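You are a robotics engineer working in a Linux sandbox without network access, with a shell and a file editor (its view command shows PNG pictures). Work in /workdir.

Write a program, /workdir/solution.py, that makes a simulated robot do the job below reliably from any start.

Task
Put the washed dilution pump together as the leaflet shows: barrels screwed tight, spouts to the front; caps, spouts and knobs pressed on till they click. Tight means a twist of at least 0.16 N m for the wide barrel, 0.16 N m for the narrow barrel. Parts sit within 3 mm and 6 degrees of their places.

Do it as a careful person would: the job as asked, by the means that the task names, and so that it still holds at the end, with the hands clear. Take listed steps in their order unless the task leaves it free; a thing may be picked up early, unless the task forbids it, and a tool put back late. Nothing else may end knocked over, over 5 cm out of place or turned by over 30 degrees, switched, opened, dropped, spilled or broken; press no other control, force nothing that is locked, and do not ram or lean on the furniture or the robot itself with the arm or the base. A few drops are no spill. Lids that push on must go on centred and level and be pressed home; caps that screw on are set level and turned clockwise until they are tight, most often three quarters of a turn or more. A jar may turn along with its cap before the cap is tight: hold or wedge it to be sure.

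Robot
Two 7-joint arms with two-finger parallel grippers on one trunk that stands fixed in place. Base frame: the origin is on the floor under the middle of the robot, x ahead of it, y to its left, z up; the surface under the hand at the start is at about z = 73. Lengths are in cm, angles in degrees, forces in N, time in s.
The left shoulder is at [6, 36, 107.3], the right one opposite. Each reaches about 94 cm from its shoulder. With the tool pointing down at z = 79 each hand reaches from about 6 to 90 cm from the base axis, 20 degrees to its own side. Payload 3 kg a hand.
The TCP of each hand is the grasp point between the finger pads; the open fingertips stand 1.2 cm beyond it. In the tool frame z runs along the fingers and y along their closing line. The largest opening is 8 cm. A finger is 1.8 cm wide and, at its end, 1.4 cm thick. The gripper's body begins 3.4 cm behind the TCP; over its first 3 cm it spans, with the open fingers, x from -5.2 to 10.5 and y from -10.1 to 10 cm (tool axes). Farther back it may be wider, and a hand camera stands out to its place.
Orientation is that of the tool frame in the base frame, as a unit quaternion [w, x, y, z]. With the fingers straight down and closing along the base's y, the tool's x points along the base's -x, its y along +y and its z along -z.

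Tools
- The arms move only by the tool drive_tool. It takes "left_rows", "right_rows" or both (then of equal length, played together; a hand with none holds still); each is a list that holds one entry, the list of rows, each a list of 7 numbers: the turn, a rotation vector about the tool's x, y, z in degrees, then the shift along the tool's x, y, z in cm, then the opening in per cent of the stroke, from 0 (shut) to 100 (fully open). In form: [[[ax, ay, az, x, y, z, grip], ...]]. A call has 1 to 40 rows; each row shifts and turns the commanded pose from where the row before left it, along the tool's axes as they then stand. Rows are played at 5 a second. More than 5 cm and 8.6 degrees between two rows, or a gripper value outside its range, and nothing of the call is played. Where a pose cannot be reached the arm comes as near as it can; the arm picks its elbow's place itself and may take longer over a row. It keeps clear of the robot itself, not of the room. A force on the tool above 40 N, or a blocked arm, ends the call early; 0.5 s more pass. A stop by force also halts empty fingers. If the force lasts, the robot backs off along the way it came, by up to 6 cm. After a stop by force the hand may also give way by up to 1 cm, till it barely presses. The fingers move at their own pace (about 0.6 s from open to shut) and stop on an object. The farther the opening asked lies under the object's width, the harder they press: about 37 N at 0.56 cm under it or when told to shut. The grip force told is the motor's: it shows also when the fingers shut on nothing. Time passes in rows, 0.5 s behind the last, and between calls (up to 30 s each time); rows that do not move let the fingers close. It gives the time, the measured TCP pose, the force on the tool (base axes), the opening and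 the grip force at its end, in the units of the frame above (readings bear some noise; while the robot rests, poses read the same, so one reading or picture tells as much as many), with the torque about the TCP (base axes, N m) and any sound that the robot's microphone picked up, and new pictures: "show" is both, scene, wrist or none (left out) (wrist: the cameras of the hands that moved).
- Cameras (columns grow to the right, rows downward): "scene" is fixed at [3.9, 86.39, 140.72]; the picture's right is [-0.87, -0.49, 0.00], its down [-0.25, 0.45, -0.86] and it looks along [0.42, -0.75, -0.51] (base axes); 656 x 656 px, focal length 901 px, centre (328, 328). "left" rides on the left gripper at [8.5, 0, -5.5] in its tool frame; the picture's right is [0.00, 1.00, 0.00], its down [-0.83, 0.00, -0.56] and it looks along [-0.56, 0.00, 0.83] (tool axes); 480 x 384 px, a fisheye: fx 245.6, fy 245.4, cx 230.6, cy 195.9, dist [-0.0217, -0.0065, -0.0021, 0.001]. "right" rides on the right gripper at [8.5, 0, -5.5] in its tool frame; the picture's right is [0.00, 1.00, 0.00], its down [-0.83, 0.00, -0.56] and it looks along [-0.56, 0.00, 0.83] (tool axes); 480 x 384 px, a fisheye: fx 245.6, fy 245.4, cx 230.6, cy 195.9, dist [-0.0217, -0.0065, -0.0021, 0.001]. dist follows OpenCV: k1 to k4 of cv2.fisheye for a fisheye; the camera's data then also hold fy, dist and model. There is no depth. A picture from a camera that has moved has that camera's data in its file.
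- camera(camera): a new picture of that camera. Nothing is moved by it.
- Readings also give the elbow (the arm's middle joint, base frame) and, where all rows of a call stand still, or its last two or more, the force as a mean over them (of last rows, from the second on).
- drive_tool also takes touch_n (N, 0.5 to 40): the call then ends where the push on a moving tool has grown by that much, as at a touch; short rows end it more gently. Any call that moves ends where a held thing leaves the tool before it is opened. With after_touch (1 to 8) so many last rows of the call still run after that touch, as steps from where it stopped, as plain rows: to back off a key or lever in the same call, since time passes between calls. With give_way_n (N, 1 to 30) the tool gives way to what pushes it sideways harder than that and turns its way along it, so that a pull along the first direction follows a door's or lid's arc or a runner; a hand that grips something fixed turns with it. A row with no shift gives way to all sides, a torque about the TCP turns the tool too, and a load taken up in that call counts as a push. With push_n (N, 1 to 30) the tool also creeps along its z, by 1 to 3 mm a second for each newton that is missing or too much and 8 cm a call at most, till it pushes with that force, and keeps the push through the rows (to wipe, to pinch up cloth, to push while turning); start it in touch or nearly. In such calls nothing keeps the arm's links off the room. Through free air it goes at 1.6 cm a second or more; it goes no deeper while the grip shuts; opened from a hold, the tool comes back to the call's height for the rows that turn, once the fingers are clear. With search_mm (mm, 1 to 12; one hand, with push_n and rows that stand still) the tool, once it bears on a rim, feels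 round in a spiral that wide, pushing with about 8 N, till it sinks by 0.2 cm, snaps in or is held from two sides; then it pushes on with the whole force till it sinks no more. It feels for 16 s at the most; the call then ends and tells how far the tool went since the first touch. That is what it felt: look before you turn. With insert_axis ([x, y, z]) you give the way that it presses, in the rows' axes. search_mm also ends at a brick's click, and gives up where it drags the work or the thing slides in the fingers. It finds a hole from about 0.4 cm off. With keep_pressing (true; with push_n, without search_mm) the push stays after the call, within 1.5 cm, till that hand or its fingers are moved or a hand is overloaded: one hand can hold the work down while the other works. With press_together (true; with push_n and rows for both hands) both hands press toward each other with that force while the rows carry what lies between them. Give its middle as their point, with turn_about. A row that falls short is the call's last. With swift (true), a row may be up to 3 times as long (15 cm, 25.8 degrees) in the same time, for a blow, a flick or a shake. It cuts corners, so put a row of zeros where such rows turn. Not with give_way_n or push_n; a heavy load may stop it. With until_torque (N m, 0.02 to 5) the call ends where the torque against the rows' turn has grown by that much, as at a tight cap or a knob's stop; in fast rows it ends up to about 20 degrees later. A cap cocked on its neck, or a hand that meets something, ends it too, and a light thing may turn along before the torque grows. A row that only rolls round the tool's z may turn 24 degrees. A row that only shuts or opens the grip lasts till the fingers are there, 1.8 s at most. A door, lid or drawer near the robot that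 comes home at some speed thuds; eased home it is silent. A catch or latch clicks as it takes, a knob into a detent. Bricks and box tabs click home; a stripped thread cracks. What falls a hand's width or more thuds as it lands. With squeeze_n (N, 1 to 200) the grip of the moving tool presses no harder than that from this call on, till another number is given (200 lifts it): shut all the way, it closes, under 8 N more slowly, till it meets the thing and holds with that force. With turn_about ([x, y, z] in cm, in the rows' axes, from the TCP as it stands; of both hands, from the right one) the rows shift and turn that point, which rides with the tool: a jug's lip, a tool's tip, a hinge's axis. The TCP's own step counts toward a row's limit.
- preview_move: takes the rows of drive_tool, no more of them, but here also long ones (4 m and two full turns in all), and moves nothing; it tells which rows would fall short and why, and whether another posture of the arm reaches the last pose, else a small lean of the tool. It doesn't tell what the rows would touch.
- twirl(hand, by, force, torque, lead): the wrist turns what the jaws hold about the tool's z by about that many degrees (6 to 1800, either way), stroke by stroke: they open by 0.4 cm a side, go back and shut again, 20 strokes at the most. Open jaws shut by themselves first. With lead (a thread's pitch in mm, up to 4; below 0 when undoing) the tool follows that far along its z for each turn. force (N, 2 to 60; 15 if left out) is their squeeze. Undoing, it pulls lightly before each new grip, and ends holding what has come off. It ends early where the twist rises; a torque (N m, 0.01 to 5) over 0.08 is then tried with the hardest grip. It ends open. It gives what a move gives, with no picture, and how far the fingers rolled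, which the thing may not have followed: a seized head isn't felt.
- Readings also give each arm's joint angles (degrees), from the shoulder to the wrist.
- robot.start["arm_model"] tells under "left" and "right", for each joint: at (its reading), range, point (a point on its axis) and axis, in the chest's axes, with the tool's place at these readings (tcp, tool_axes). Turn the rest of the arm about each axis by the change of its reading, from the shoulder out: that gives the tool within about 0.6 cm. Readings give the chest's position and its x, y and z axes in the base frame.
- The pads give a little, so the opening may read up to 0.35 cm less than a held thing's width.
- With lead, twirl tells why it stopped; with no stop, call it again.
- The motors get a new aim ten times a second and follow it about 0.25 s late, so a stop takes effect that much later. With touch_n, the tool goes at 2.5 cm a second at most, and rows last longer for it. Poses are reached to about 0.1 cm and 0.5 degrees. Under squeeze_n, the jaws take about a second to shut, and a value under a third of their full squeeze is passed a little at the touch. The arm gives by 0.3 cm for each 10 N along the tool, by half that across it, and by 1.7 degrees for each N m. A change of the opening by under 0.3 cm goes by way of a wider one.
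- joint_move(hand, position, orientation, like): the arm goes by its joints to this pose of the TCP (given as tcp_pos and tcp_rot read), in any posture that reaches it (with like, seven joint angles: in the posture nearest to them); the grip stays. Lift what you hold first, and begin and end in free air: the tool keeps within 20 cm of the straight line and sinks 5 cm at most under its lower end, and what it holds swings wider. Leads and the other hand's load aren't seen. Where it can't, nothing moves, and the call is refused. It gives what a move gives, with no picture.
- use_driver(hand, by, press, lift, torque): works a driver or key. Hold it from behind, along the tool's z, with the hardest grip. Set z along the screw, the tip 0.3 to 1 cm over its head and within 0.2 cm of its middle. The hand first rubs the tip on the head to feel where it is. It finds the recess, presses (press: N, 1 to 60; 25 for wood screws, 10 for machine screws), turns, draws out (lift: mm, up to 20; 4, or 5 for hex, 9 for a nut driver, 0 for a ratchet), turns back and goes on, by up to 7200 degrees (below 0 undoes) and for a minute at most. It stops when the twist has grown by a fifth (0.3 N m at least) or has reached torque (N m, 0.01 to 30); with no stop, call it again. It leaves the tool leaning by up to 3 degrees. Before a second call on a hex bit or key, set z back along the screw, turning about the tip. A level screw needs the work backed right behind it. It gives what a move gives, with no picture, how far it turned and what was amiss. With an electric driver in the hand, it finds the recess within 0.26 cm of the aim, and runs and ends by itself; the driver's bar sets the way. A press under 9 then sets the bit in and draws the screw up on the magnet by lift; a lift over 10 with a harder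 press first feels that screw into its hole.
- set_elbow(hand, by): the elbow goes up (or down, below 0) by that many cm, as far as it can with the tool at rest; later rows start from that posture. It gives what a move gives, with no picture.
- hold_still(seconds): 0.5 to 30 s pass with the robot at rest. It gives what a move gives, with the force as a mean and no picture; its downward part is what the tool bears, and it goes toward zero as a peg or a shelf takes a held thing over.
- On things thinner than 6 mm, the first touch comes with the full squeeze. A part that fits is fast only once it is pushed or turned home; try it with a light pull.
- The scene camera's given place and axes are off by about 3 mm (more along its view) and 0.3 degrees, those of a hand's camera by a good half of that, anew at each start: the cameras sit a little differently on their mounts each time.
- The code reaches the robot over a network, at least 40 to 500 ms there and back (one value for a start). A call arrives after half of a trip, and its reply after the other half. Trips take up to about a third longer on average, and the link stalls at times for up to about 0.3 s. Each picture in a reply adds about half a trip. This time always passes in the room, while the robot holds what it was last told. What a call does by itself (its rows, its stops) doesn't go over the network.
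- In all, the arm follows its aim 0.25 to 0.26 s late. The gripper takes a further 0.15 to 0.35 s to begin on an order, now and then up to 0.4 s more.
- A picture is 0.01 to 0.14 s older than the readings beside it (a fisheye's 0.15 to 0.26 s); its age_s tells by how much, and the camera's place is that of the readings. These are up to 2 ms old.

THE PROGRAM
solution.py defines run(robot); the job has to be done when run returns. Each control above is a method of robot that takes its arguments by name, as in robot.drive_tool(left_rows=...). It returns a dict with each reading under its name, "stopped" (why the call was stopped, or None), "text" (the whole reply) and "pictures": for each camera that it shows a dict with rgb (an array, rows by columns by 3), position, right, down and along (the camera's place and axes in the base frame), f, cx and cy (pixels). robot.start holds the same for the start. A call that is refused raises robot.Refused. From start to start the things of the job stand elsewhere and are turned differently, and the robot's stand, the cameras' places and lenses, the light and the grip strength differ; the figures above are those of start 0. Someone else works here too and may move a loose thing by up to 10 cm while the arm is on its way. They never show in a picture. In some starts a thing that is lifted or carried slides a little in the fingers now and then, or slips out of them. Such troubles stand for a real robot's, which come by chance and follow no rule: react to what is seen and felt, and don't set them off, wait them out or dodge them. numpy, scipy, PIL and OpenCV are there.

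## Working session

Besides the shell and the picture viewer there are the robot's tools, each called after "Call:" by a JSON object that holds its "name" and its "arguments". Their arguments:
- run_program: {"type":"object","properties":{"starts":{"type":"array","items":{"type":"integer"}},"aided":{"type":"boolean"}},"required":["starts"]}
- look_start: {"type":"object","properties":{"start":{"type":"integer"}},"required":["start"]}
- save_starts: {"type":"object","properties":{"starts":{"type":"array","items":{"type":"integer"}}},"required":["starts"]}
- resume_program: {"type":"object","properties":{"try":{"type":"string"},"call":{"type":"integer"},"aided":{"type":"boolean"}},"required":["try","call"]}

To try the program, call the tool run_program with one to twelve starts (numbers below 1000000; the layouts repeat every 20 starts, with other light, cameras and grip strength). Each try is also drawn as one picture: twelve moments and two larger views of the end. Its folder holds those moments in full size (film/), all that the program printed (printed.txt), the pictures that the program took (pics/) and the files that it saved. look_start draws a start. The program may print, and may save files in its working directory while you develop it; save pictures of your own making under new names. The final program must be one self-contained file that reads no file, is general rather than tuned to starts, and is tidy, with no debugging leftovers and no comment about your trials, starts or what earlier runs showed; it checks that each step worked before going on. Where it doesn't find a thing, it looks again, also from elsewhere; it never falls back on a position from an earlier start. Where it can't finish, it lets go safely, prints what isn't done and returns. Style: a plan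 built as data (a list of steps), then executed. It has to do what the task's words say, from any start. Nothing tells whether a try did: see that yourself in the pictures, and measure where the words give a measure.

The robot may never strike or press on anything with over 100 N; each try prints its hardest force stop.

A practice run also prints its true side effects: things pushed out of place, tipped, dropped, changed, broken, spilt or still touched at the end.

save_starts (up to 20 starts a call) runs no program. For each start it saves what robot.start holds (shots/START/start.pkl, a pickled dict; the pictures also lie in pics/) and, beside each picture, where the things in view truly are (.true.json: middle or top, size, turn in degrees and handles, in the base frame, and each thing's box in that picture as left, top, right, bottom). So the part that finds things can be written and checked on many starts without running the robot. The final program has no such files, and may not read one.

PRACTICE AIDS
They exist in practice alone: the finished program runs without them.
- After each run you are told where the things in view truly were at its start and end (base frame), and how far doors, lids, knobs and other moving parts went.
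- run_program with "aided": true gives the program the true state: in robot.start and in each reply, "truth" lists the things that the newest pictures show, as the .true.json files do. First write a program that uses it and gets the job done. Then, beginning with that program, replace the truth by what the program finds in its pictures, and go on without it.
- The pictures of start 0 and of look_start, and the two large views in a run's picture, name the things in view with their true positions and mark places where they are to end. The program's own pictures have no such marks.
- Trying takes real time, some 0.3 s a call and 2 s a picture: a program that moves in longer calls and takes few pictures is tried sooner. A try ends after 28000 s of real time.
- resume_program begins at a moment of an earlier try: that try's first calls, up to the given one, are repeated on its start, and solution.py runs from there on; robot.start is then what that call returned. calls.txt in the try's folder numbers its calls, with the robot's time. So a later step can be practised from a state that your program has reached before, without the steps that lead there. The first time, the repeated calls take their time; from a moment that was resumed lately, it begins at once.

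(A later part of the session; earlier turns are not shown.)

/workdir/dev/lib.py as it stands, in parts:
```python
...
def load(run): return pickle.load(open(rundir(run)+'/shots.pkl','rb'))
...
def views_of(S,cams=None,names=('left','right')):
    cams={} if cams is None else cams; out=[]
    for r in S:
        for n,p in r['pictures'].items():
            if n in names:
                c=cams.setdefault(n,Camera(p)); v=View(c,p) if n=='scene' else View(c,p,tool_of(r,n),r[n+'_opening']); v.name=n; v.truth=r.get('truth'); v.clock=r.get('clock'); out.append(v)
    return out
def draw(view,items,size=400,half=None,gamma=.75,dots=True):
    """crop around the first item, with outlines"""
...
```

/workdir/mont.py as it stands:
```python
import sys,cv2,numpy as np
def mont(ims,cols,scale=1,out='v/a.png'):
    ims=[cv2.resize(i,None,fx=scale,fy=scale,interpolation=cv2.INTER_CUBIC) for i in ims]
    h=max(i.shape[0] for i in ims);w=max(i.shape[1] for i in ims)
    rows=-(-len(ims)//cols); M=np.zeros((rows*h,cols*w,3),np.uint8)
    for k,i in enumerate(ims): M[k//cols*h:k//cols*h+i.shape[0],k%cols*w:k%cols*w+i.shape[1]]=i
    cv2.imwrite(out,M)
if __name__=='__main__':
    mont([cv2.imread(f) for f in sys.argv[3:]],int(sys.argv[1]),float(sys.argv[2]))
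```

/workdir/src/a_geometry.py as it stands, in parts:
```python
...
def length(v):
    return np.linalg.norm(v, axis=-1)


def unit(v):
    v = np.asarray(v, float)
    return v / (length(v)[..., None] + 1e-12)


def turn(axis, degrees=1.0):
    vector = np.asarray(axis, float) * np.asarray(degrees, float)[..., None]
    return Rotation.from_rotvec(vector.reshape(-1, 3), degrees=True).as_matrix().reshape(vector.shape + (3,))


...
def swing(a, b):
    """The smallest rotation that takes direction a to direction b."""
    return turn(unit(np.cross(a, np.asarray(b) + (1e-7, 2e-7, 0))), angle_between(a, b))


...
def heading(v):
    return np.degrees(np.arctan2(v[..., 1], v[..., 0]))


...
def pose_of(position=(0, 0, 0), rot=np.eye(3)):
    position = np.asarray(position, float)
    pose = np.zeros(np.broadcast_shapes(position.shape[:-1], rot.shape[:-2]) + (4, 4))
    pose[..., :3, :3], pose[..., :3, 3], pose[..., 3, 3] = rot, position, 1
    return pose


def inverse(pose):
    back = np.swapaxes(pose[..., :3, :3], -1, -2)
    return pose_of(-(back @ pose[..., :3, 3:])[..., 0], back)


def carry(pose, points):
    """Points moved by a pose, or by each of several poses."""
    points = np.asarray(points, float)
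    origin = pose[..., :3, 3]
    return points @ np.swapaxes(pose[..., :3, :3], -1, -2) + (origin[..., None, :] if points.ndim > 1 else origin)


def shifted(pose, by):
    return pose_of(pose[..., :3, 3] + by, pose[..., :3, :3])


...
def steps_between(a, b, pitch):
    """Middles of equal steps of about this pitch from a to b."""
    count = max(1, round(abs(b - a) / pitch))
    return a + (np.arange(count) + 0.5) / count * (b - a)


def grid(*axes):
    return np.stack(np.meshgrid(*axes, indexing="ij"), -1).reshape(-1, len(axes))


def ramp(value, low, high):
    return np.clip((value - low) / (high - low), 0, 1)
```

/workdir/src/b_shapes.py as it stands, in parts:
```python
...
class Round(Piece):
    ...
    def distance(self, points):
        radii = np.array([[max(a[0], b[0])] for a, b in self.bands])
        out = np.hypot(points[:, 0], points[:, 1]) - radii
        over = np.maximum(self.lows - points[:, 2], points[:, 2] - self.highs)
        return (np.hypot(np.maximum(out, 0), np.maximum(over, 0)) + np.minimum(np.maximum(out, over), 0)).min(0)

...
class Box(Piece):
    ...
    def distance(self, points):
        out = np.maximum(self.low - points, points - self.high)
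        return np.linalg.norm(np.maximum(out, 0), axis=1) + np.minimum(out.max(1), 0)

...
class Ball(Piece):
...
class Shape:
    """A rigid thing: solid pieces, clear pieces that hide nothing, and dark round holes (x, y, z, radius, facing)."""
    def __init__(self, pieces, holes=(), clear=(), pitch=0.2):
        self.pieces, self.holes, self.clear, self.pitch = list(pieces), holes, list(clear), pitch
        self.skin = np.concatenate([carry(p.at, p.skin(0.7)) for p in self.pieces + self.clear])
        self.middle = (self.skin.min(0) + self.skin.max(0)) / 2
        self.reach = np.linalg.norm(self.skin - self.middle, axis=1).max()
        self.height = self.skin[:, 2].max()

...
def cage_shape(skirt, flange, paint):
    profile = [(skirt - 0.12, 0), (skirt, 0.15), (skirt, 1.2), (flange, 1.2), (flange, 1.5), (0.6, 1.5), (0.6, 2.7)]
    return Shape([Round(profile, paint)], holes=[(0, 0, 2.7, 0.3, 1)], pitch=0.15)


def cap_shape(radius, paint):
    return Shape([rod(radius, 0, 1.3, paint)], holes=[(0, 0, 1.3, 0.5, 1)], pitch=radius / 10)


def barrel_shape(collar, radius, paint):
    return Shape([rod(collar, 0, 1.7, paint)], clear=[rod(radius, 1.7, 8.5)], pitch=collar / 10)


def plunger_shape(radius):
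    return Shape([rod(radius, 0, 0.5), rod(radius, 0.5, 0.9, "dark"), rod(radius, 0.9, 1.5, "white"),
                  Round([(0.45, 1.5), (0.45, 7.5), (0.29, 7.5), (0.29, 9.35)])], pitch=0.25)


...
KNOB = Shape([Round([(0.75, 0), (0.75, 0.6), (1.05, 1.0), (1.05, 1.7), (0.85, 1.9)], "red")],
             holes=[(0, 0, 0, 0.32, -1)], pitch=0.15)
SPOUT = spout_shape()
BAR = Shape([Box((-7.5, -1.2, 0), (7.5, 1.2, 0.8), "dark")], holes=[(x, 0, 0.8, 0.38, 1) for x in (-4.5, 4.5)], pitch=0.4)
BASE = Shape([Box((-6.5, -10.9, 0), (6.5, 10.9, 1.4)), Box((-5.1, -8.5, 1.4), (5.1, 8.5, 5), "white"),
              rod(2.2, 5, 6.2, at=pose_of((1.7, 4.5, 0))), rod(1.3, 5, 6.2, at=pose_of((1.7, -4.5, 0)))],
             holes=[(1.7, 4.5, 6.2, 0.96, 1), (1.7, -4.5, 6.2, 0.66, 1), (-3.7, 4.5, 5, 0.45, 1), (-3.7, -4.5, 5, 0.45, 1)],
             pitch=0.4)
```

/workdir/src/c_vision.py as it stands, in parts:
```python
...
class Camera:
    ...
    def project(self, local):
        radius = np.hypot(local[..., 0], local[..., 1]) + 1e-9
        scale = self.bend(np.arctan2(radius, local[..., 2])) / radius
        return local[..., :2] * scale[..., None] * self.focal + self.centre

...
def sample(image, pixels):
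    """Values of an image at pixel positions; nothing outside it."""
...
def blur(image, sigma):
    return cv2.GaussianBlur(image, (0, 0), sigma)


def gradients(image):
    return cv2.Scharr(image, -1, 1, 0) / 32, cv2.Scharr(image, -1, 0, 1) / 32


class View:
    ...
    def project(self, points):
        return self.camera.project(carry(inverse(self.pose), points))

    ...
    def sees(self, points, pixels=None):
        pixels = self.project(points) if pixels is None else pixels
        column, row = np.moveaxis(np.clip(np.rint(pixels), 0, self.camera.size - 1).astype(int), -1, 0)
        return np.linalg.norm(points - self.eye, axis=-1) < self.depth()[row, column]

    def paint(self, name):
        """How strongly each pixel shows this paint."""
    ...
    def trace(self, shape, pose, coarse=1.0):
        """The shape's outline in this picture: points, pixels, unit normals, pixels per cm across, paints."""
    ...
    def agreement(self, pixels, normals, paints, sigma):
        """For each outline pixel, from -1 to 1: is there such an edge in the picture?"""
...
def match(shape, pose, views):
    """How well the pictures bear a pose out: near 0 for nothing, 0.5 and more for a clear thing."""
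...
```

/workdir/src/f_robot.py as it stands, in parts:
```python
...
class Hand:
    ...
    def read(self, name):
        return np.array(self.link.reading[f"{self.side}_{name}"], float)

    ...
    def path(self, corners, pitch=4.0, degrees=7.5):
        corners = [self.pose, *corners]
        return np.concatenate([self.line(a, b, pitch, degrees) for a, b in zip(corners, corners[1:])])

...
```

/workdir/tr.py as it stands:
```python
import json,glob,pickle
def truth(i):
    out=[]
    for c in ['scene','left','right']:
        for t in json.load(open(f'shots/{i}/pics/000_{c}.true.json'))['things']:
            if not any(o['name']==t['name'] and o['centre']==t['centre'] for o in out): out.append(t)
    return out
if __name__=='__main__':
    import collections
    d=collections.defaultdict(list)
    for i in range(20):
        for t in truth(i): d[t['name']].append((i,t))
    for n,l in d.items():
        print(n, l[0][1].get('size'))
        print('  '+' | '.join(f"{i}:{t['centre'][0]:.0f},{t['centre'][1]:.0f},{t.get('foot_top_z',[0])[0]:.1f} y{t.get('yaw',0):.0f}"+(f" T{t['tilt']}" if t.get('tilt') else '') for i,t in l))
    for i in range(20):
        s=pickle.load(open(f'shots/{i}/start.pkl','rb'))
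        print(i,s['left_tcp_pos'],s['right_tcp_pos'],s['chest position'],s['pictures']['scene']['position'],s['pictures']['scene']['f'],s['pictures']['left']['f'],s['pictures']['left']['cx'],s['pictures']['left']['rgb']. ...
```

View /workdir/v/a.png

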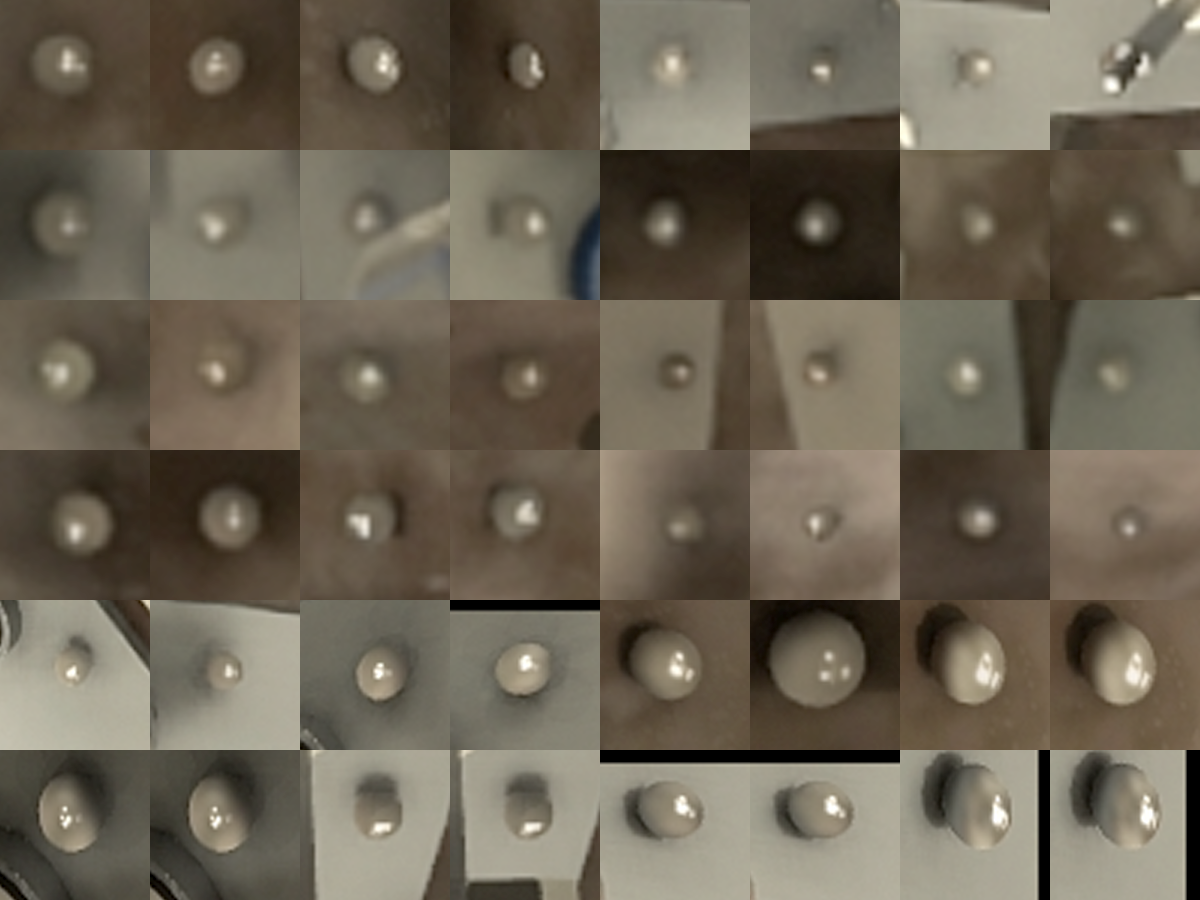

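```bash
cd /workdir && cat > src/d_finding.py <<'EOF'

# ----------------------------------------------------------------------------- finding things

class Sheet:
    """A level raster over part of the table, onto which pictures are laid as if seen from above."""
    PITCH = 0.25

    def __init__(self, low, high):
        self.low = np.asarray(low, float)[:2]
        self.cells = np.ceil(np.asarray(high, float)[:2] - self.low).astype(int)

    def place(self, index):
        return self.low + (np.asarray(index) + 0.5) * self.PITCH

    def lay(self, view, image, z):
        """The image as it falls on the level z, and how much each cell of it is worth."""
        points = grid(*[a + 0.5 + np.arange(n) for a, n in zip(self.low, self.cells)], [z])
        pixels = view.project(points)
        worth = view.sees(points, pixels) * ramp(length(points - view.eye) / (view.eye[2] - z), 1.7, 1.2)
        fine = [cv2.resize(a.reshape(*self.cells, -1).astype(np.float32), None, fx=1 / self.PITCH, fy=1 / self.PITCH)
                for a in (pixels, worth)]
        return cv2.remap(image, fine[0], None, cv2.INTER_LINEAR, borderMode=cv2.BORDER_REPLICATE), fine[1]

    def blend(self, views, image_of, z, response=lambda laid: laid):
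        total, weight = 0.0, 0.0
        for view in views:
            laid, worth = self.lay(view, image_of(view), z)
            total, weight = total + response(laid) * worth, weight + worth
        return total, weight

    def peaks(self, score, apart, count):
        size = 2 * round(apart / self.PITCH) + 1
        index = np.argwhere((score == cv2.dilate(score, np.ones((size, size), np.uint8))) & (score > 0))
        index = index[np.argsort(-score[tuple(index.T)])[:count]]
        return [(float(score[tuple(i)]), self.place(i)) for i in index]

    def rectangles(self, views, z, size, count):
        """The likeliest poses of a bright rectangle that lies on the level z."""
        total, weight = self.blend(views, lambda view: view.paint("white"), z, lambda laid: np.dstack(gradients(laid)).T.T.transpose(2, 0, 1))
        slope = blur(np.dstack(total / (weight + 0.3)), 1.5)
        slope /= np.sqrt(np.sum(slope ** 2, 2, keepdims=True) + 0.03 ** 2)
        half = np.array([*size, 0]) / 2
        sides = [(side * half * X + half * Y * t, -side * X) for side in (1, -1) for t in steps_between(-1, 1, 0.1)]
        sides += [(side * half * Y + half * X * t, -side * Y) for side in (1, -1) for t in steps_between(-1, 1, 0.1)]
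        pad = int(length(half) / self.PITCH) + 2
        slope = np.pad(slope, ((pad, pad), (pad, pad), (0, 0)))
        found = []
        for angle in range(0, 180, 3):
            score = np.zeros(weight.shape, np.float32)
            for point, inward in np.array(sides) @ turn(Z, angle).T:
                i, j = pad + np.rint(point[:2] / self.PITCH).astype(int)
                window = slope[i:i + score.shape[0], j:j + score.shape[1]]
                score += window[..., 1] * np.float32(inward[0]) + window[..., 0] * np.float32(inward[1])
            found += [(s / len(sides), pose_of((*at, z), turn(Z, angle))) for s, at in self.peaks(score, 5, count)]
        return distinct(found, 5)[:count]

    def blobs(self, views, paint, radius, z, count):
        """The likeliest places of a round patch of paint, or of a glint, on the level z."""
        def patch(laid):
            sigma = radius / self.PITCH
            return np.tanh(2.5 * (blur(laid, 0.55 * sigma) - blur(laid, 1.4 * sigma)))

        def glint(laid):
            soft = blur(laid, 1.0)
            xx, yy, xy = (cv2.Sobel(soft, -1, *order) / 4 for order in ((2, 0), (0, 2), (1, 1)))
            round_top = -(xx + yy) / 2 - np.hypot((xx - yy) / 2, xy)
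            return cv2.dilate(np.tanh(25 * round_top.clip(0)), np.ones((3, 3), np.uint8))

        total, weight = self.blend(views, lambda view: view.paint("white" if paint == "glint" else paint), z,
                                   glint if paint == "glint" else patch)
        return self.peaks(blur(total / (weight + 0.7), 0.8), max(radius, 0.75), count)


def distinct(found, apart):
    """Scored poses, best first, without those that lie close to a better one."""
    kept = []
    for score, pose in sorted(found, key=lambda item: -item[0]):
        if all(length(pose[:3, 3] - other[:3, 3]) > apart for _, other in kept):
            kept.append((score, pose))
    return kept


def best_views(views, point, count=5):
    return sorted((view for view in views if view.sees(point)), key=lambda view: length(view.eye - point))[:count]


def scan(shape, poses, shifts, views):
    """Slides each pose over the shifts and gives its best place, with how well the edges agree there."""
    found = []
    for pose in poses:
        middle, total, count = carry(pose, shape.middle), np.zeros(len(shifts)), 0.0
        for view in views:
            points, pixels, normals, slope, paints = view.trace(shape, pose, coarse=2.0)
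            seen = view.sees(points, pixels)
            if seen.sum() > 4:
                offsets = (view.project(middle + shifts) - view.project(middle)).astype(np.float32)
                sigma = 1.0 if length(slope).mean() < 11 else 1.8
                weight = np.where(paints[seen] == "", 0.6, 1.0) / len(points)
                total += view.agreement(pixels[seen].astype(np.float32) + offsets[:, None], normals[seen], paints[seen], sigma) @ weight
                count += weight.sum()
        found.append((total.max() / max(count, 0.3), shifted(pose, shifts[total.argmax()])))
    return sorted(found, key=lambda item: -item[0])

EOF
sed -i 's/lambda laid: np.dstack(gradients(laid)).T.T.transpose(2, 0, 1))/lambda laid: np.array(gradients(laid)))/' src/d_finding.py
cat > t.py <<'EOF'
import sys; sys.path.insert(0,'dev')
from lib import *
MAT=Shape([Box((-9,-15,0),(9,15,0.8),'white')],pitch=.8)
for s in (0,2,8,18):
    cams={}; vs=views_of(load(f'010_start{s}'),cams)[2:]
    sh=Sheet((18,-55),(102,58)); t=time.time()
    R=sh.rectangles(vs,74.4,(13,21.8),3); print(s,time.time()-t,[(round(a,2),p[:2,3],heading(p[:3,0])) for a,p in R])
    c=[]
    for k in (0,180):
        P=shifted(R[0][1],-1.4*Z)@pose_of(rot=turn(Z,k)); bv=best_views(vs,P[:3,3],8); P=fit(BASE,P,bv,LEVEL); c.append((match(BASE,P,bv),P))
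    print([a for a,_ in c]); B=max(c,key=lambda a:a[0])[1]
    B=fit(BASE,B,vs,(2,2,.3,.01,.01,10),calibrate=True); print(B[:3,3],heading(B[:3,0]),match(BASE,B,vs),[c.mount for c in cams.values()],time.time()-t)
    R=sh.rectangles(vs,73.8,(18,30),3); print(s,time.time()-t,[(round(a,2),p[:2,3],heading(p[:3,0])) for a,p in R])
    for a,P in R[:2]:
        P=fit(MAT,shifted(P,-.8*Z),vs,LEVEL); print(P[:3,3],heading(P[:3,0]),match(MAT,P,vs))
    T=start_truth(s)
    for paint,r,z,names in(('glint',.3,74.7,'ball'),('blue',1.5,74.9,'blue valve'),('blue',2.5,74.6,'blue barrel'),('blue',2.5,74.9,'wide barrel'),('orange',1,74.9,'orange valve'),('orange',1.8,74.6,'orange barrel'),('orange',1.8,74.9,'narrow barrel'),('red',1,74.8,'knob'),('white',2,74.9,'wide plunger'),('white',1.15,74.9,'narrow plunger'),('dark',.75,76,'spout'),('dark',3,75.5,'bar')):
        t=time.time(); bl=sh.blobs(vs,paint,r,z,40)
        for x in T:
            if names in x['name'] and (names!='bar' or 'handle' in x['name']):
                d=[length(b[1]-x['centre'][:2]) for b in bl]; k=int(np.argmin(d)); print(f"   {x['name']:18} rank {k} d {d[k]:.2f} score {bl[k][0]:.2f} top {bl[0][0]:.2f} t {time.time()-t:.2f}")
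EOF
time python3 t.py 2>&1 | tail -100
```

```text
0 2.7185142040252686 [(0.98, array([52.88, -7.12]), np.float64(0.0)), (0.58, array([52.38, 27.62]), np.float64(3.0000000000000004)), (0.58, array([70.12, -7.88]), np.float64(174.0))]
[np.float64(0.6031949570982645), np.float64(0.38556376294452416)]
[52.85 -7.03 73.  ] 0.08456330074942628 0.6968848359464231 [array([ 0.01,  0.25,  0.12, -0.14,  0.1 , -0.13]), array([ 0.21,  0.15,  0.01, -0.17,  0.06, -0.  ])] 4.842745780944824
0 6.573403596878052 [(0.98, array([54.88, 23.38]), np.float64(0.0)), (0.96, array([ 72.62, -12.38]), np.float64(177.0)), (0.58, array([61.62, -5.62]), np.float64(87.0))]
[54.95 23.43 72.98] 0.08916172228530805 0.7310079437876272
[ 72.59 -12.47  72.94] 175.95424143162757 0.651876611250586
   large valve ball   rank 2 d 0.08 score 0.81 top 0.83 t 0.09
   small valve ball   rank 20 d 0.28 score 0.68 top 0.83 t 0.09
   blue valve cage    rank 0 d 0.15 score 0.76 top 0.76 t 0.20
   blue barrel cap    rank 0 d 0.64 score 0.71 top 0.71 t 0.13
   wide barrel        rank 8 d 2.40 score 0.19 top 0.71 t 0.12
   orange valve cage  rank 0 d 0.18 score 0.76 top 0.76 t 0.17
   orange barrel cap  rank 0 d 0.19 score 0.76 top 0.76 t 0.10
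   narrow barrel      rank 3 d 1.34 score 0.43 top 0.76 t 0.11
   red knob           rank 1 d 0.29 score 0.72 top 0.78 t 0.17
   red knob           rank 0 d 0.13 score 0.78 top 0.78 t 0.17
   wide plunger       rank 0 d 0.08 score 0.76 top 0.76 t 0.11
   narrow plunger     rank 32 d 0.15 score 0.47 top 0.71 t 0.08
   spout              rank 0 d 2.18 score 0.64 top 0.64 t 0.07
   spout              rank 1 d 2.07 score 0.60 top 0.64 t 0.07
   handle bar         rank 19 d 5.68 score 0.37 top 0.65 t 0.14
2 2.4507858753204346 [(0.98, array([57.88, -2.12]), np.float64(0.0)), (0.62, array([74.88, -3.62]), np.float64(0.0)), (0.61, array([78.88,  0.12]), np.float64(89.99999999999999))]
[np.float64(0.7055946729022604), np.float64(0.4561875722975499)]
[57.85 -2.07 72.93] 0.03392479800654023 0.7156201269032233 [array([-0.01,  0.06,  0.02, -0.05, -0.03, -0.02]), array([ 0.2 ,  0.09,  0.02, -0.01,  0.04, -0.19])] 4.129188299179077
2 5.857825994491577 [(0.97, array([77.38, -8.12]), np.float64(0.0)), (0.93, array([59.88, 28.38]), np.float64(0.0)), (0.68, array([54.12, 34.38]), np.float64(89.99999999999999))]
[77.46 -8.07 72.87] 0.06052444799657501 0.7389141795406834
[59.97 28.41 72.92] -0.05084391305179799 0.7675110637197005
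   large valve ball   rank 4 d 0.18 score 0.78 top 0.82 t 0.09
   small valve ball   rank 17 d 0.18 score 0.63 top 0.82 t 0.09
   blue valve cage    rank 0 d 0.37 score 0.73 top 0.73 t 0.12
   blue barrel cap    rank 0 d 0.40 score 0.72 top 0.72 t 0.14
   wide barrel        rank 8 d 2.44 score 0.15 top 0.72 t 0.13
   orange valve cage  rank 0 d 0.08 score 0.69 top 0.69 t 0.12
   orange barrel cap  rank 0 d 0.04 score 0.75 top 0.75 t 0.12
   narrow barrel      rank 2 d 1.39 score 0.49 top 0.75 t 0.12
   red knob           rank 1 d 0.04 score 0.76 top 0.77 t 0.11
   red knob           rank 0 d 0.18 score 0.77 top 0.77 t 0.11
   wide plunger       rank 0 d 0.93 score 0.77 top 0.77 t 0.11
   narrow plunger     rank 15 d 0.22 score 0.53 top 0.69 t 0.08
   spout              rank 0 d 2.18 score 0.61 top 0.61 t 0.07
   spout              rank 1 d 2.45 score 0.60 top 0.61 t 0.07
   handle bar         rank 38 d 6.53 score 0.31 top 0.65 t 0.14
8 2.3402230739593506 [(0.98, array([53.12, -6.88]), np.float64(0.0)), (0.59, array([70.12, -8.88]), np.float64(0.0)), (0.55, array([72.38, 26.62]), np.float64(96.00000000000001))]
[np.float64(0.6694038015054536), np.float64(0.43761264123676336)]
[52.89 -6.91 72.94] -0.01240296861485215 0.7099645279359983 [array([-0.01,  0.1 ,  0.04, -0.08,  0.06, -0.29]), array([ 0.27,  0.04,  0.02, -0.02,  0.04, -0.08])] 4.012856721878052
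8 5.700775861740112 [(0.94, array([ 72.62, -12.88]), np.float64(0.0)), (0.91, array([55.38, 23.38]), np.float64(6.000000000000001)), (0.56, array([61.38, -7.88]), np.float64(92.99999999999999))]
[ 72.51 -12.92  72.87] 0.008254008994922471 0.6590202873279667
[55.42 23.11 72.92] 6.397021448069517 0.7182760079887761
   large valve ball   rank 0 d 0.24 score 0.84 top 0.84 t 0.08
   small valve ball   rank 13 d 0.15 score 0.71 top 0.84 t 0.08
   blue valve cage    rank 0 d 0.11 score 0.78 top 0.78 t 0.10
   blue barrel cap    rank 0 d 0.13 score 0.79 top 0.79 t 0.12
   wide barrel        rank 10 d 2.36 score 0.14 top 0.79 t 0.13
   orange valve cage  rank 1 d 0.13 score 0.59 top 0.60 t 0.10
   orange barrel cap  rank 0 d 0.29 score 0.77 top 0.77 t 0.11
   narrow barrel      rank 2 d 1.20 score 0.51 top 0.76 t 0.10
   red knob           rank 0 d 0.23 score 0.79 top 0.79 t 0.10
   red knob           rank 1 d 0.33 score 0.70 top 0.79 t 0.10
   wide plunger       rank 0 d 0.33 score 0.78 top 0.78 t 0.11
   narrow plunger     rank 26 d 0.22 score 0.49 top 0.71 t 0.09
   spout              rank 0 d 1.93 score 0.58 top 0.58 t 0.08
   spout              rank 5 d 2.18 score 0.54 top 0.58 t 0.08
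   handle bar         rank 15 d 5.73 score 0.40 top 0.66 t 0.14
18 2.3141398429870605 [(0.97, array([81.88, 11.88]), np.float64(0.0)), (0.72, array([44.62, 24.62]), np.float64(174.0)), (0.66, array([ 82.88, -13.88]), np.float64(0.0))]
[np.float64(0.38845373828168867), np.float64(0.5363899207054882)]
[82.2  11.96 72.75] -179.92661589753382 0.6544759461137973 [array([-0.09,  0.1 ,  0.05, -0.02, -0.14,  0.02]), array([ 0.23,  0.11,  0.03, -0.22,  0.02,  0.06])] 3.966839075088501
18 5.716818571090698 [(0.95, array([62.62, 18.12]), np.float64(0.0)), (0.88, array([ 80.12, -18.38]), np.float64(0.0)), (0.69, array([40.38,  7.88]), np.float64(174.0))]
[62.63 17.97 72.68] -0.06889935559151514 0.6884935993392992
[ 80.1  -18.58  72.71] -0.017945483148209238 0.6437630477582402
   large valve ball   rank 0 d 0.13 score 0.85 top 0.85 t 0.08
   small valve ball   rank 39 d 0.33 score 0.46 top 0.85 t 0.08
   blue valve cage    rank 0 d 0.08 score 0.73 top 0.73 t 0.11
   blue barrel cap    rank 0 d 0.08 score 0.70 top 0.70 t 0.13
   wide barrel        rank 6 d 2.18 score 0.18 top 0.70 t 0.13
   orange valve cage  rank 0 d 0.13 score 0.74 top 0.74 t 0.11
   orange barrel cap  rank 0 d 0.15 score 0.75 top 0.75 t 0.10
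   narrow barrel      rank 3 d 1.14 score 0.32 top 0.74 t 0.10
   red knob           rank 1 d 0.04 score 0.65 top 0.71 t 0.10
   red knob           rank 0 d 0.30 score 0.71 top 0.71 t 0.10
   wide plunger       rank 0 d 1.33 score 0.70 top 0.70 t 0.11
   narrow plunger     rank 27 d 0.44 score 0.47 top 0.66 t 0.08
   spout              rank 0 d 2.18 score 0.57 top 0.57 t 0.07
   spout              rank 1 d 2.18 score 0.56 top 0.57 t 0.07
   handle bar         rank 25 d 5.99 score 0.39 top 0.66 t 0.14
real	0m31.408s
user	0m30.801s
sys	0m1.669s
```

```bash
cd /workdir && cat >> src/b_shapes.py <<'EOF'
EOF
python3 - <<'EOF'
s=open('/workdir/src/b_shapes.py').read()
s=s.replace('BASE = Shape(','MAT = Shape([Box((-9, -15, 0), (9, 15, 0.8), "white")], pitch=0.8)\nBASE = Shape(')
open('/workdir/src/b_shapes.py','w').write(s)
s=open('/workdir/src/d_finding.py').read()
s=s.replace('''    PITCH = 0.25

    def __init__(self, low, high):
        self.low = np.asarray(low, float)[:2]
''','''
    def __init__(self, low, high, pitch=0.25):
        self.low, self.pitch = np.asarray(low, float)[:2], pitch
''').replace('self.PITCH','self.pitch')
s=s.replace('def lay(self, view, image, z):','def lay(self, view, image, z, slant=1.7):').replace('1.7, 1.2)','slant, 1.2)')
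s=s.replace('def rectangles(self, views, z, size, count):\n        """The likeliest poses of a bright rectangle that lies on the level z."""','def rectangles(self, views, paint, size, z, count):\n        """The likeliest poses of a rectangle of paint that lies on the level z."""')
s=s.replace('''lambda view: view.paint("white"), z, lambda laid: np.array(gradients(laid)))
        slope = blur(np.dstack(total / (weight + 0.3)), 1.5)
        slope /= np.sqrt(np.sum(slope ** 2, 2, keepdims=True) + 0.03 ** 2)
''','''lambda view: view.paint(paint), z, lambda laid: np.array(gradients(blur(laid, 1.3))))
        slope = total[::-1] / (weight + 0.3)
        slope /= np.sqrt(np.sum(slope ** 2, 0) + 0.03 ** 2)
''')
s=s.replace("slope = np.pad(slope, ((pad, pad), (pad, pad), (0, 0)))","slope = np.pad(slope, ((0, 0), (pad, pad), (pad, pad)))")
s=s.replace('''                window = slope[i:i + score.shape[0], j:j + score.shape[1]]
                score += window[..., 1] * np.float32(inward[0]) + window[..., 0] * np.float32(inward[1])
''','''                for part, window in zip(inward, slope[:, i:i + score.shape[0], j:j + score.shape[1]]):
                    cv2.scaleAdd(window, part, score, score)
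''')
s=s.replace('''        sides = [(side * half * X + half * Y * t, -side * X) for side in (1, -1) for t in steps_between(-1, 1, 0.1)]
        sides += [(side * half * Y + half * X * t, -side * Y) for side in (1, -1) for t in steps_between(-1, 1, 0.1)]
''','''        sides = [(side * half * out + t * along, -side * out) for out, along in ((X, Y), (Y, X)) for side in (1, -1)
                 for t in steps_between(-half @ along, half @ along, length(half) / 12)]
''')
open('/workdir/src/d_finding.py','w').write(s)
EOF
cat > src/e_parts.py <<'EOF'

# ----------------------------------------------------------------------------- the parts

ROUND = tuple(range(0, 360, 15))


@dataclass(eq=False)
class Kind:
    """What is known of a kind of part. Its frame stands on its foot, with z up as it sits in the pump."""
    name: str
    shape: Shape
    mark: tuple
    """Paint, radius and height of the patch by which it is spotted."""
    lies: tuple = ()
    """Rotation vectors of the ways it can come to rest, other than upright."""
    spins: tuple = ROUND
    """Turns about its z that make no difference to it."""

    @property
    def is_ball(self):
        return isinstance(self.shape.pieces[0], Ball)

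    def resting(self, rot, place):
        """Its pose when it rests, turned so, with its patch over a place on the floor."""
        below = (rot @ (self.mark[2] * Z)) * (1, 1, 0) + (self.shape.skin @ rot[2]).min() * Z
        return pose_of(place - below, rot)

    def attitudes(self, lie):
        rot = turn(lie)
        if self.spins == ROUND and abs(rot[2, 2]) > 0.999:
            return [rot]
        return turn(Z, np.arange(0, 360, 30 if self.shape.reach < 3.5 else 12)) @ rot

    def proof(self, pose, views):
        """How well the pictures bear out that such a part is there."""
        score = match(self.shape, pose, views)
        if self.is_ball:
            score += 0.5 * np.median([shine(view, self.shape, pose) for view in views]) - 0.35
        return score


def tipped(*degrees):
    return tuple(angle * Y for angle in degrees)


LARGE_BALL = Kind("large ball", Shape([Ball(0.9)], pitch=0.15), ("glint", 0.3, 1.5))
SMALL_BALL = Kind("small ball", Shape([Ball(0.6)], pitch=0.1), ("glint", 0.3, 1.0))
BLUE_CAGE = Kind("blue cage", cage_shape(0.88, 1.55, "blue"), ("blue", 1.5, 1.5), tipped(58, 128, 180))
ORANGE_CAGE = Kind("orange cage", cage_shape(0.58, 1.05, "orange"), ("orange", 1.0, 1.5), tipped(68, 108, 180))
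WIDE_BARREL = Kind("wide barrel", barrel_shape(2.7, 2.42, "blue"), ("blue", 2.0, 1.3), tipped(18, 92, 180))
NARROW_BARREL = Kind("narrow barrel", barrel_shape(1.8, 1.45, "orange"), ("orange", 1.8, 1.3), tipped(18, 93, 180))
WIDE_PLUNGER = Kind("wide plunger", plunger_shape(2.0), ("white", 2.0, 1.4), tipped(18, 102))
NARROW_PLUNGER = Kind("narrow plunger", plunger_shape(1.15), ("white", 1.15, 1.4), tipped(18, 96))
BLUE_CAP = Kind("blue cap", cap_shape(2.7, "blue"), ("blue", 2.5, 1.0), tipped(18, 90, 180))
ORANGE_CAP = Kind("orange cap", cap_shape(1.8, "orange"), ("orange", 1.8, 1.0), tipped(18, 90, 180))
SPOUT_KIND = Kind("spout", SPOUT, ("dark", 0.75, 2.0), (90 * X, -90 * X), spins=(0,))
BAR_KIND = Kind("handle bar", BAR, ("dark", 1.2, 0.8), spins=(0, 180))
KNOB_KIND = Kind("knob", KNOB, ("red", 1.0, 1.3), tipped(83, 140, 180))

EOF
cat >> src/d_finding.py <<'EOF'

def shine(view, shape, pose):
    """From 0 to 1: does a ball there show a glint on a plain body?"""
    middle = carry(pose, shape.middle)
    disc = grid(*[np.linspace(-0.8, 0.8, 17)] * 2, [0])
    disc = disc[length(disc) < 0.81] @ swing(Z, unit(view.eye - middle)).T * shape.height / 2
    light = sample(view.paint("white"), view.project(middle + disc))
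    return ramp(light.max() - np.percentile(light, 60), 0.1, 0.4)


def hunt(kind, sheet, views, floor, lies, clues, keep, allowed=lambda place: True):
    """Scored poses of a kind of part on a floor, in the given ways of lying, within the sheet."""
    paint, radius, _ = kind.mark
    lifts = np.array([0, 0.4, 0.8, 1.3])
    found = []
    for lie in lies:
        if kind.shape is BAR:
            found += [(score, shifted(pose, -0.8 * Z)) for lift in (1.0, 2.5)
                      for score, pose in sheet.rectangles(views, paint, (15, 2.4), floor + lift, keep)]
            continue
        attitudes = kind.attitudes(lie)
        level = carry(kind.resting(attitudes[0], (floor + 0.4) * Z), kind.mark[2] * Z)[2]
        across = np.linspace(-1, 1, 2 * int(4 * radius + 2) + 1) * (radius + 0.5)
        places = [place for _, place in sheet.blobs(views, paint, radius, level, 150) if allowed(place)]
        for place in places[:max(4, clues // len(attitudes))]:
            spot = np.array([*place, floor])
            poses = [kind.resting(rot, spot) for rot in attitudes]
            found += scan(kind.shape, poses, grid(across, across, lifts), best_views(views, spot + (level - floor) * Z, 4))[:1]
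    proven = []
    for _, pose in sorted(found, key=lambda item: -item[0])[:keep]:
        near = best_views(views, carry(pose, kind.shape.middle))
        if near:
            pose = fit(kind.shape, pose, near, (0.5, 0.5, 0.5, 8, 8, 10), windows=(3, 2, 1.5))
            proven.append((kind.proof(pose, near), pose))
    return sorted(proven, key=lambda item: -item[0])

EOF
cat > t.py <<'EOF'
import sys; sys.path.insert(0,'dev')
from lib import *
NAMES={'large ball':'large valve ball','small ball':'small valve ball','blue cage':'blue valve cage','orange cage':'orange valve cage','blue cap':'blue barrel cap','orange cap':'orange barrel cap','knob':'red knob'}
kinds=[v for v in list(globals().values()) if isinstance(v,Kind)]
for s in map(int,sys.argv[1:]):
    cams={}; vs=views_of(load(f'010_start{s}'),cams)[2:]
    sh=Sheet((18,-55),(102,58)); t=time.time()
    R=sh.rectangles(vs,'white',(13,21.8),74.4,1); c=[]
    for k in (0,180):
        P=shifted(R[0][1],-1.4*Z)@pose_of(rot=turn(Z,k)); bv=best_views(vs,P[:3,3],8); P=fit(BASE,P,bv,LEVEL); c.append((match(BASE,P,bv),P))
    B=max(c,key=lambda a:a[0])[1]; B=fit(BASE,B,vs,(2,2,.3,.01,.01,10),calibrate=True); print(s,R[0][0],B[:3,3],time.time()-t)
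    T=start_truth(s)
    for k in kinds:
        t=time.time()
        F=hunt(k,sh,vs,B[2,3],[0*Z],150 if k.shape is SPOUT else 50,8,lambda p:BASE.distance(carry(inverse(B),[[*p,74]]))[0]>.3)
        tc=np.array([x['centre'] for x in T if x['name']==NAMES.get(k.name,k.name)])
        print(f'  {k.name:15}{time.time()-t:.1f}s',' '.join(f"{a:.2f}"+('*%.1f'%length(tc-carry(p,k.shape.middle)).min() if length(tc-carry(p,k.shape.middle)).min()<1.5 else '') for a,p in distinct(F,1.5)[:5]))
EOF
(python3 t.py 0 2 > o1.txt 2>&1 & python3 t.py 8 18 > o2.txt 2>&1; wait); cat o1.txt o2.txt
```

```text
0 0.9703810720732717 [52.86 -7.03 72.96] 5.085563898086548
  large ball     1.6s 0.92*0.1 0.48 0.48 0.43 0.11
  small ball     0.7s 0.73 0.35 0.34 0.11 0.02
  blue cage      2.9s 0.69*0.1 0.26 0.25 0.24 0.21
  orange cage    2.5s 0.65*0.2 0.36 0.32 0.26 0.25
  wide barrel    2.8s 0.57 0.48*0.1 0.23 0.21 0.21
  narrow barrel  3.9s 0.49*0.1 0.43 0.20 0.19 0.18
  wide plunger   5.8s 0.35*0.1 0.18 0.15 0.14 0.13
  narrow plunger 2.3s 0.28*0.1 0.21 0.18 0.17 0.12
  blue cap       1.9s 0.85*0.1 0.35 0.28 0.26 0.25
  orange cap     1.9s 0.72*0.1 0.45 0.30 0.22 0.21
  spout          3.6s 0.51*0.2 0.49*0.3 0.30 0.28 0.23
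  handle bar     1.7s 0.46 0.45 0.34 0.31 0.29
  knob           1.8s 0.84*0.1 0.70*0.2 0.16 0.15 0.15
2 0.9747350288159919 [57.85 -2.07 72.93] 3.0637638568878174
  large ball     1.0s 0.64 0.58*0.5 0.53 0.50 0.40
  small ball     0.7s 0.66*0.3 0.44 0.14 0.10 0.04
  blue cage      1.8s 0.68*0.1 0.27 0.25 0.25 0.22
  orange cage    1.8s 0.42 0.31 0.29*0.1 0.25 0.23
  wide barrel    2.2s 0.60 0.43*0.3 0.24 0.24 0.22
  narrow barrel  3.2s 0.48*0.4 0.35 0.32 0.25 0.22
  wide plunger   5.0s 0.26 0.23*0.9 0.22 0.22 0.20
  narrow plunger 2.5s 0.25*0.1 0.20 0.14 0.14 0.14
  blue cap       1.8s 0.88*0.1 0.38 0.29 0.27 0.27
  orange cap     2.0s 0.52 0.51*0.0 0.46 0.27 0.26
  spout          3.1s 0.51*0.3 0.49*1.2 0.34 0.29 0.24
  handle bar     1.8s 0.46 0.41 0.38 0.22 0.21
  knob           1.6s 0.84*0.1 0.65*0.1 0.18 0.17 0.16
8 0.9751008929628314 [52.89 -6.91 72.94] 4.737823247909546
  large ball     1.7s 0.66*0.2 0.59 0.52 0.38 0.37
  small ball     1.0s 0.71 0.43*0.5 0.27 0.17 0.10
  blue cage      3.2s 0.54*0.3 0.27 0.27 0.27 0.27
  orange cage    2.8s 0.41 0.32 0.29 0.26 0.25*0.2
  wide barrel    3.1s 0.57 0.47*0.3 0.23 0.23 0.22
  narrow barrel  3.9s 0.51*0.3 0.36 0.29 0.21 0.21
  wide plunger   6.0s 0.38*0.1 0.28 0.15 0.15 0.14
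  narrow plunger 2.8s 0.27*0.1 0.22 0.18 0.14 0.12
  blue cap       1.8s 0.92*0.1 0.36 0.30 0.28 0.27
  orange cap     2.4s 0.60*0.3 0.46 0.34 0.26 0.25
  spout          3.6s 0.50*0.1 0.32 0.30 0.30 0.26
  handle bar     1.7s 0.50 0.48 0.36 0.34 0.31
  knob           1.9s 0.83*0.2 0.72*0.1 0.17 0.16 0.15
18 0.9710958076245857 [82.2  11.96 72.75] 3.0441043376922607
  large ball     1.0s 0.90*0.1 0.53 0.40 0.36 0.03
  small ball     0.8s 0.72 0.51*0.4 0.27 0.15 0.05
  blue cage      2.0s 0.69*0.2 0.29 0.25 0.24 0.24
  orange cage    2.1s 0.41*0.3 0.37 0.33 0.32 0.31
  wide barrel    2.4s 0.52 0.44*0.5 0.23 0.22 0.22
  narrow barrel  3.4s 0.47*0.5 0.39 0.25 0.21 0.21
  wide plunger   4.7s 0.30*1.1 0.24 0.22 0.16 0.14
  narrow plunger 2.8s 0.25*0.3 0.19 0.15 0.13 0.13
  blue cap       1.6s 0.88*0.1 0.37 0.30 0.29 0.27
  orange cap     1.9s 0.66*0.3 0.41 0.32 0.27 0.26
  spout          4.0s 0.57 0.49*0.4 0.45*0.2 0.30 0.20
  handle bar     1.8s 0.47 0.45 0.39 0.39 0.39
  knob           1.4s 0.68*0.5 0.63*0.3 0.29 0.27 0.18
```

```bash
cd /workdir && cat > dev/sv.py <<'EOF'
import sys; sys.path.insert(0,'/workdir/dev')
from lib import *
NAMES={'large ball':'large valve ball','small ball':'small valve ball','blue cage':'blue valve cage','orange cage':'orange valve cage','blue cap':'blue barrel cap','orange cap':'orange barrel cap','knob':'red knob'}
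kinds=[v for v in list(globals().values()) if isinstance(v,Kind)]
def setup(s,run='010'):
    cams={}; vs=views_of(load(f'{run}_start{s}'),cams)[2:14]
    f=f'/workdir/v/cal{s}.pkl'
    if os.path.exists(f):
        B,m=pickle.load(open(f,'rb'))
        for k in m: cams[k].mount=m[k]
        return vs,B
    sh=Sheet((18,-55),(102,58))
    R=sh.rectangles(vs,'white',(13,21.8),74.4,1); c=[]
    for k in (0,180):
        P=shifted(R[0][1],-1.4*Z)@pose_of(rot=turn(Z,k)); bv=best_views(vs,P[:3,3],8); P=fit(BASE,P,bv,LEVEL); c.append((match(BASE,P,bv),P))
    B=max(c,key=lambda a:a[0])[1]; B=fit(BASE,B,vs,(2,2,.3,.01,.01,10),calibrate=True)
    pickle.dump((B,{k:c.mount for k,c in cams.items()}),open(f,'wb'))
    return vs,B
def true_poses(s,k):
    out=[]
    for t in start_truth(s):
        if t['name']==NAMES.get(k.name,k.name):
            R=turn(Z,t['yaw']+(90 if k.shape is SPOUT and 0 else 0))
            if k.shape is SPOUT: R=turn(Z,t['yaw']-90)
            if k.shape is BAR: R=turn(Z,t['yaw']+90)
            R=R@turn(Y,t['tilt'] if t['tilt']>170 else 0)
            out.append(pose_of(np.array(t['centre'])-R@k.shape.middle,R))
    return out
EOF
cat > t.py <<'EOF'
import sys; sys.path.insert(0,'dev')
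from sv import *
ims=[]
for s,k in((2,ORANGE_CAGE),(8,ORANGE_CAGE),(0,BAR_KIND),(0,WIDE_PLUNGER),(2,NARROW_PLUNGER),(2,WIDE_BARREL)):
    vs,B=setup(s); P=true_poses(s,k)[0]; bv=best_views(vs,P[:3,3],4)
    print(k.name,[round(match(k.shape,P,[v]),2) for v in bv])
    ims+=[draw(v,[(k.shape,P)],220,dots=d) for v in bv for d in(0,1)]
mont(ims,8)
EOF
python3 t.py
```

```text
orange cage [np.float64(0.67), np.float64(0.22), np.float64(0.22), np.float64(0.22)]
orange cage [np.float64(0.35), np.float64(0.26), np.float64(0.19), np.float64(0.24)]
handle bar [np.float64(-0.0), np.float64(-0.05), np.float64(0.03), np.float64(-0.01)]
wide plunger [np.float64(0.29), np.float64(0.33), np.float64(0.38), np.float64(0.37)]
narrow plunger [np.float64(0.27), np.float64(0.23), np.float64(0.26), np.float64(0.24)]
wide barrel [np.float64(0.37), np.float64(0.47), np.float64(0.41), np.float64(0.4)]
```

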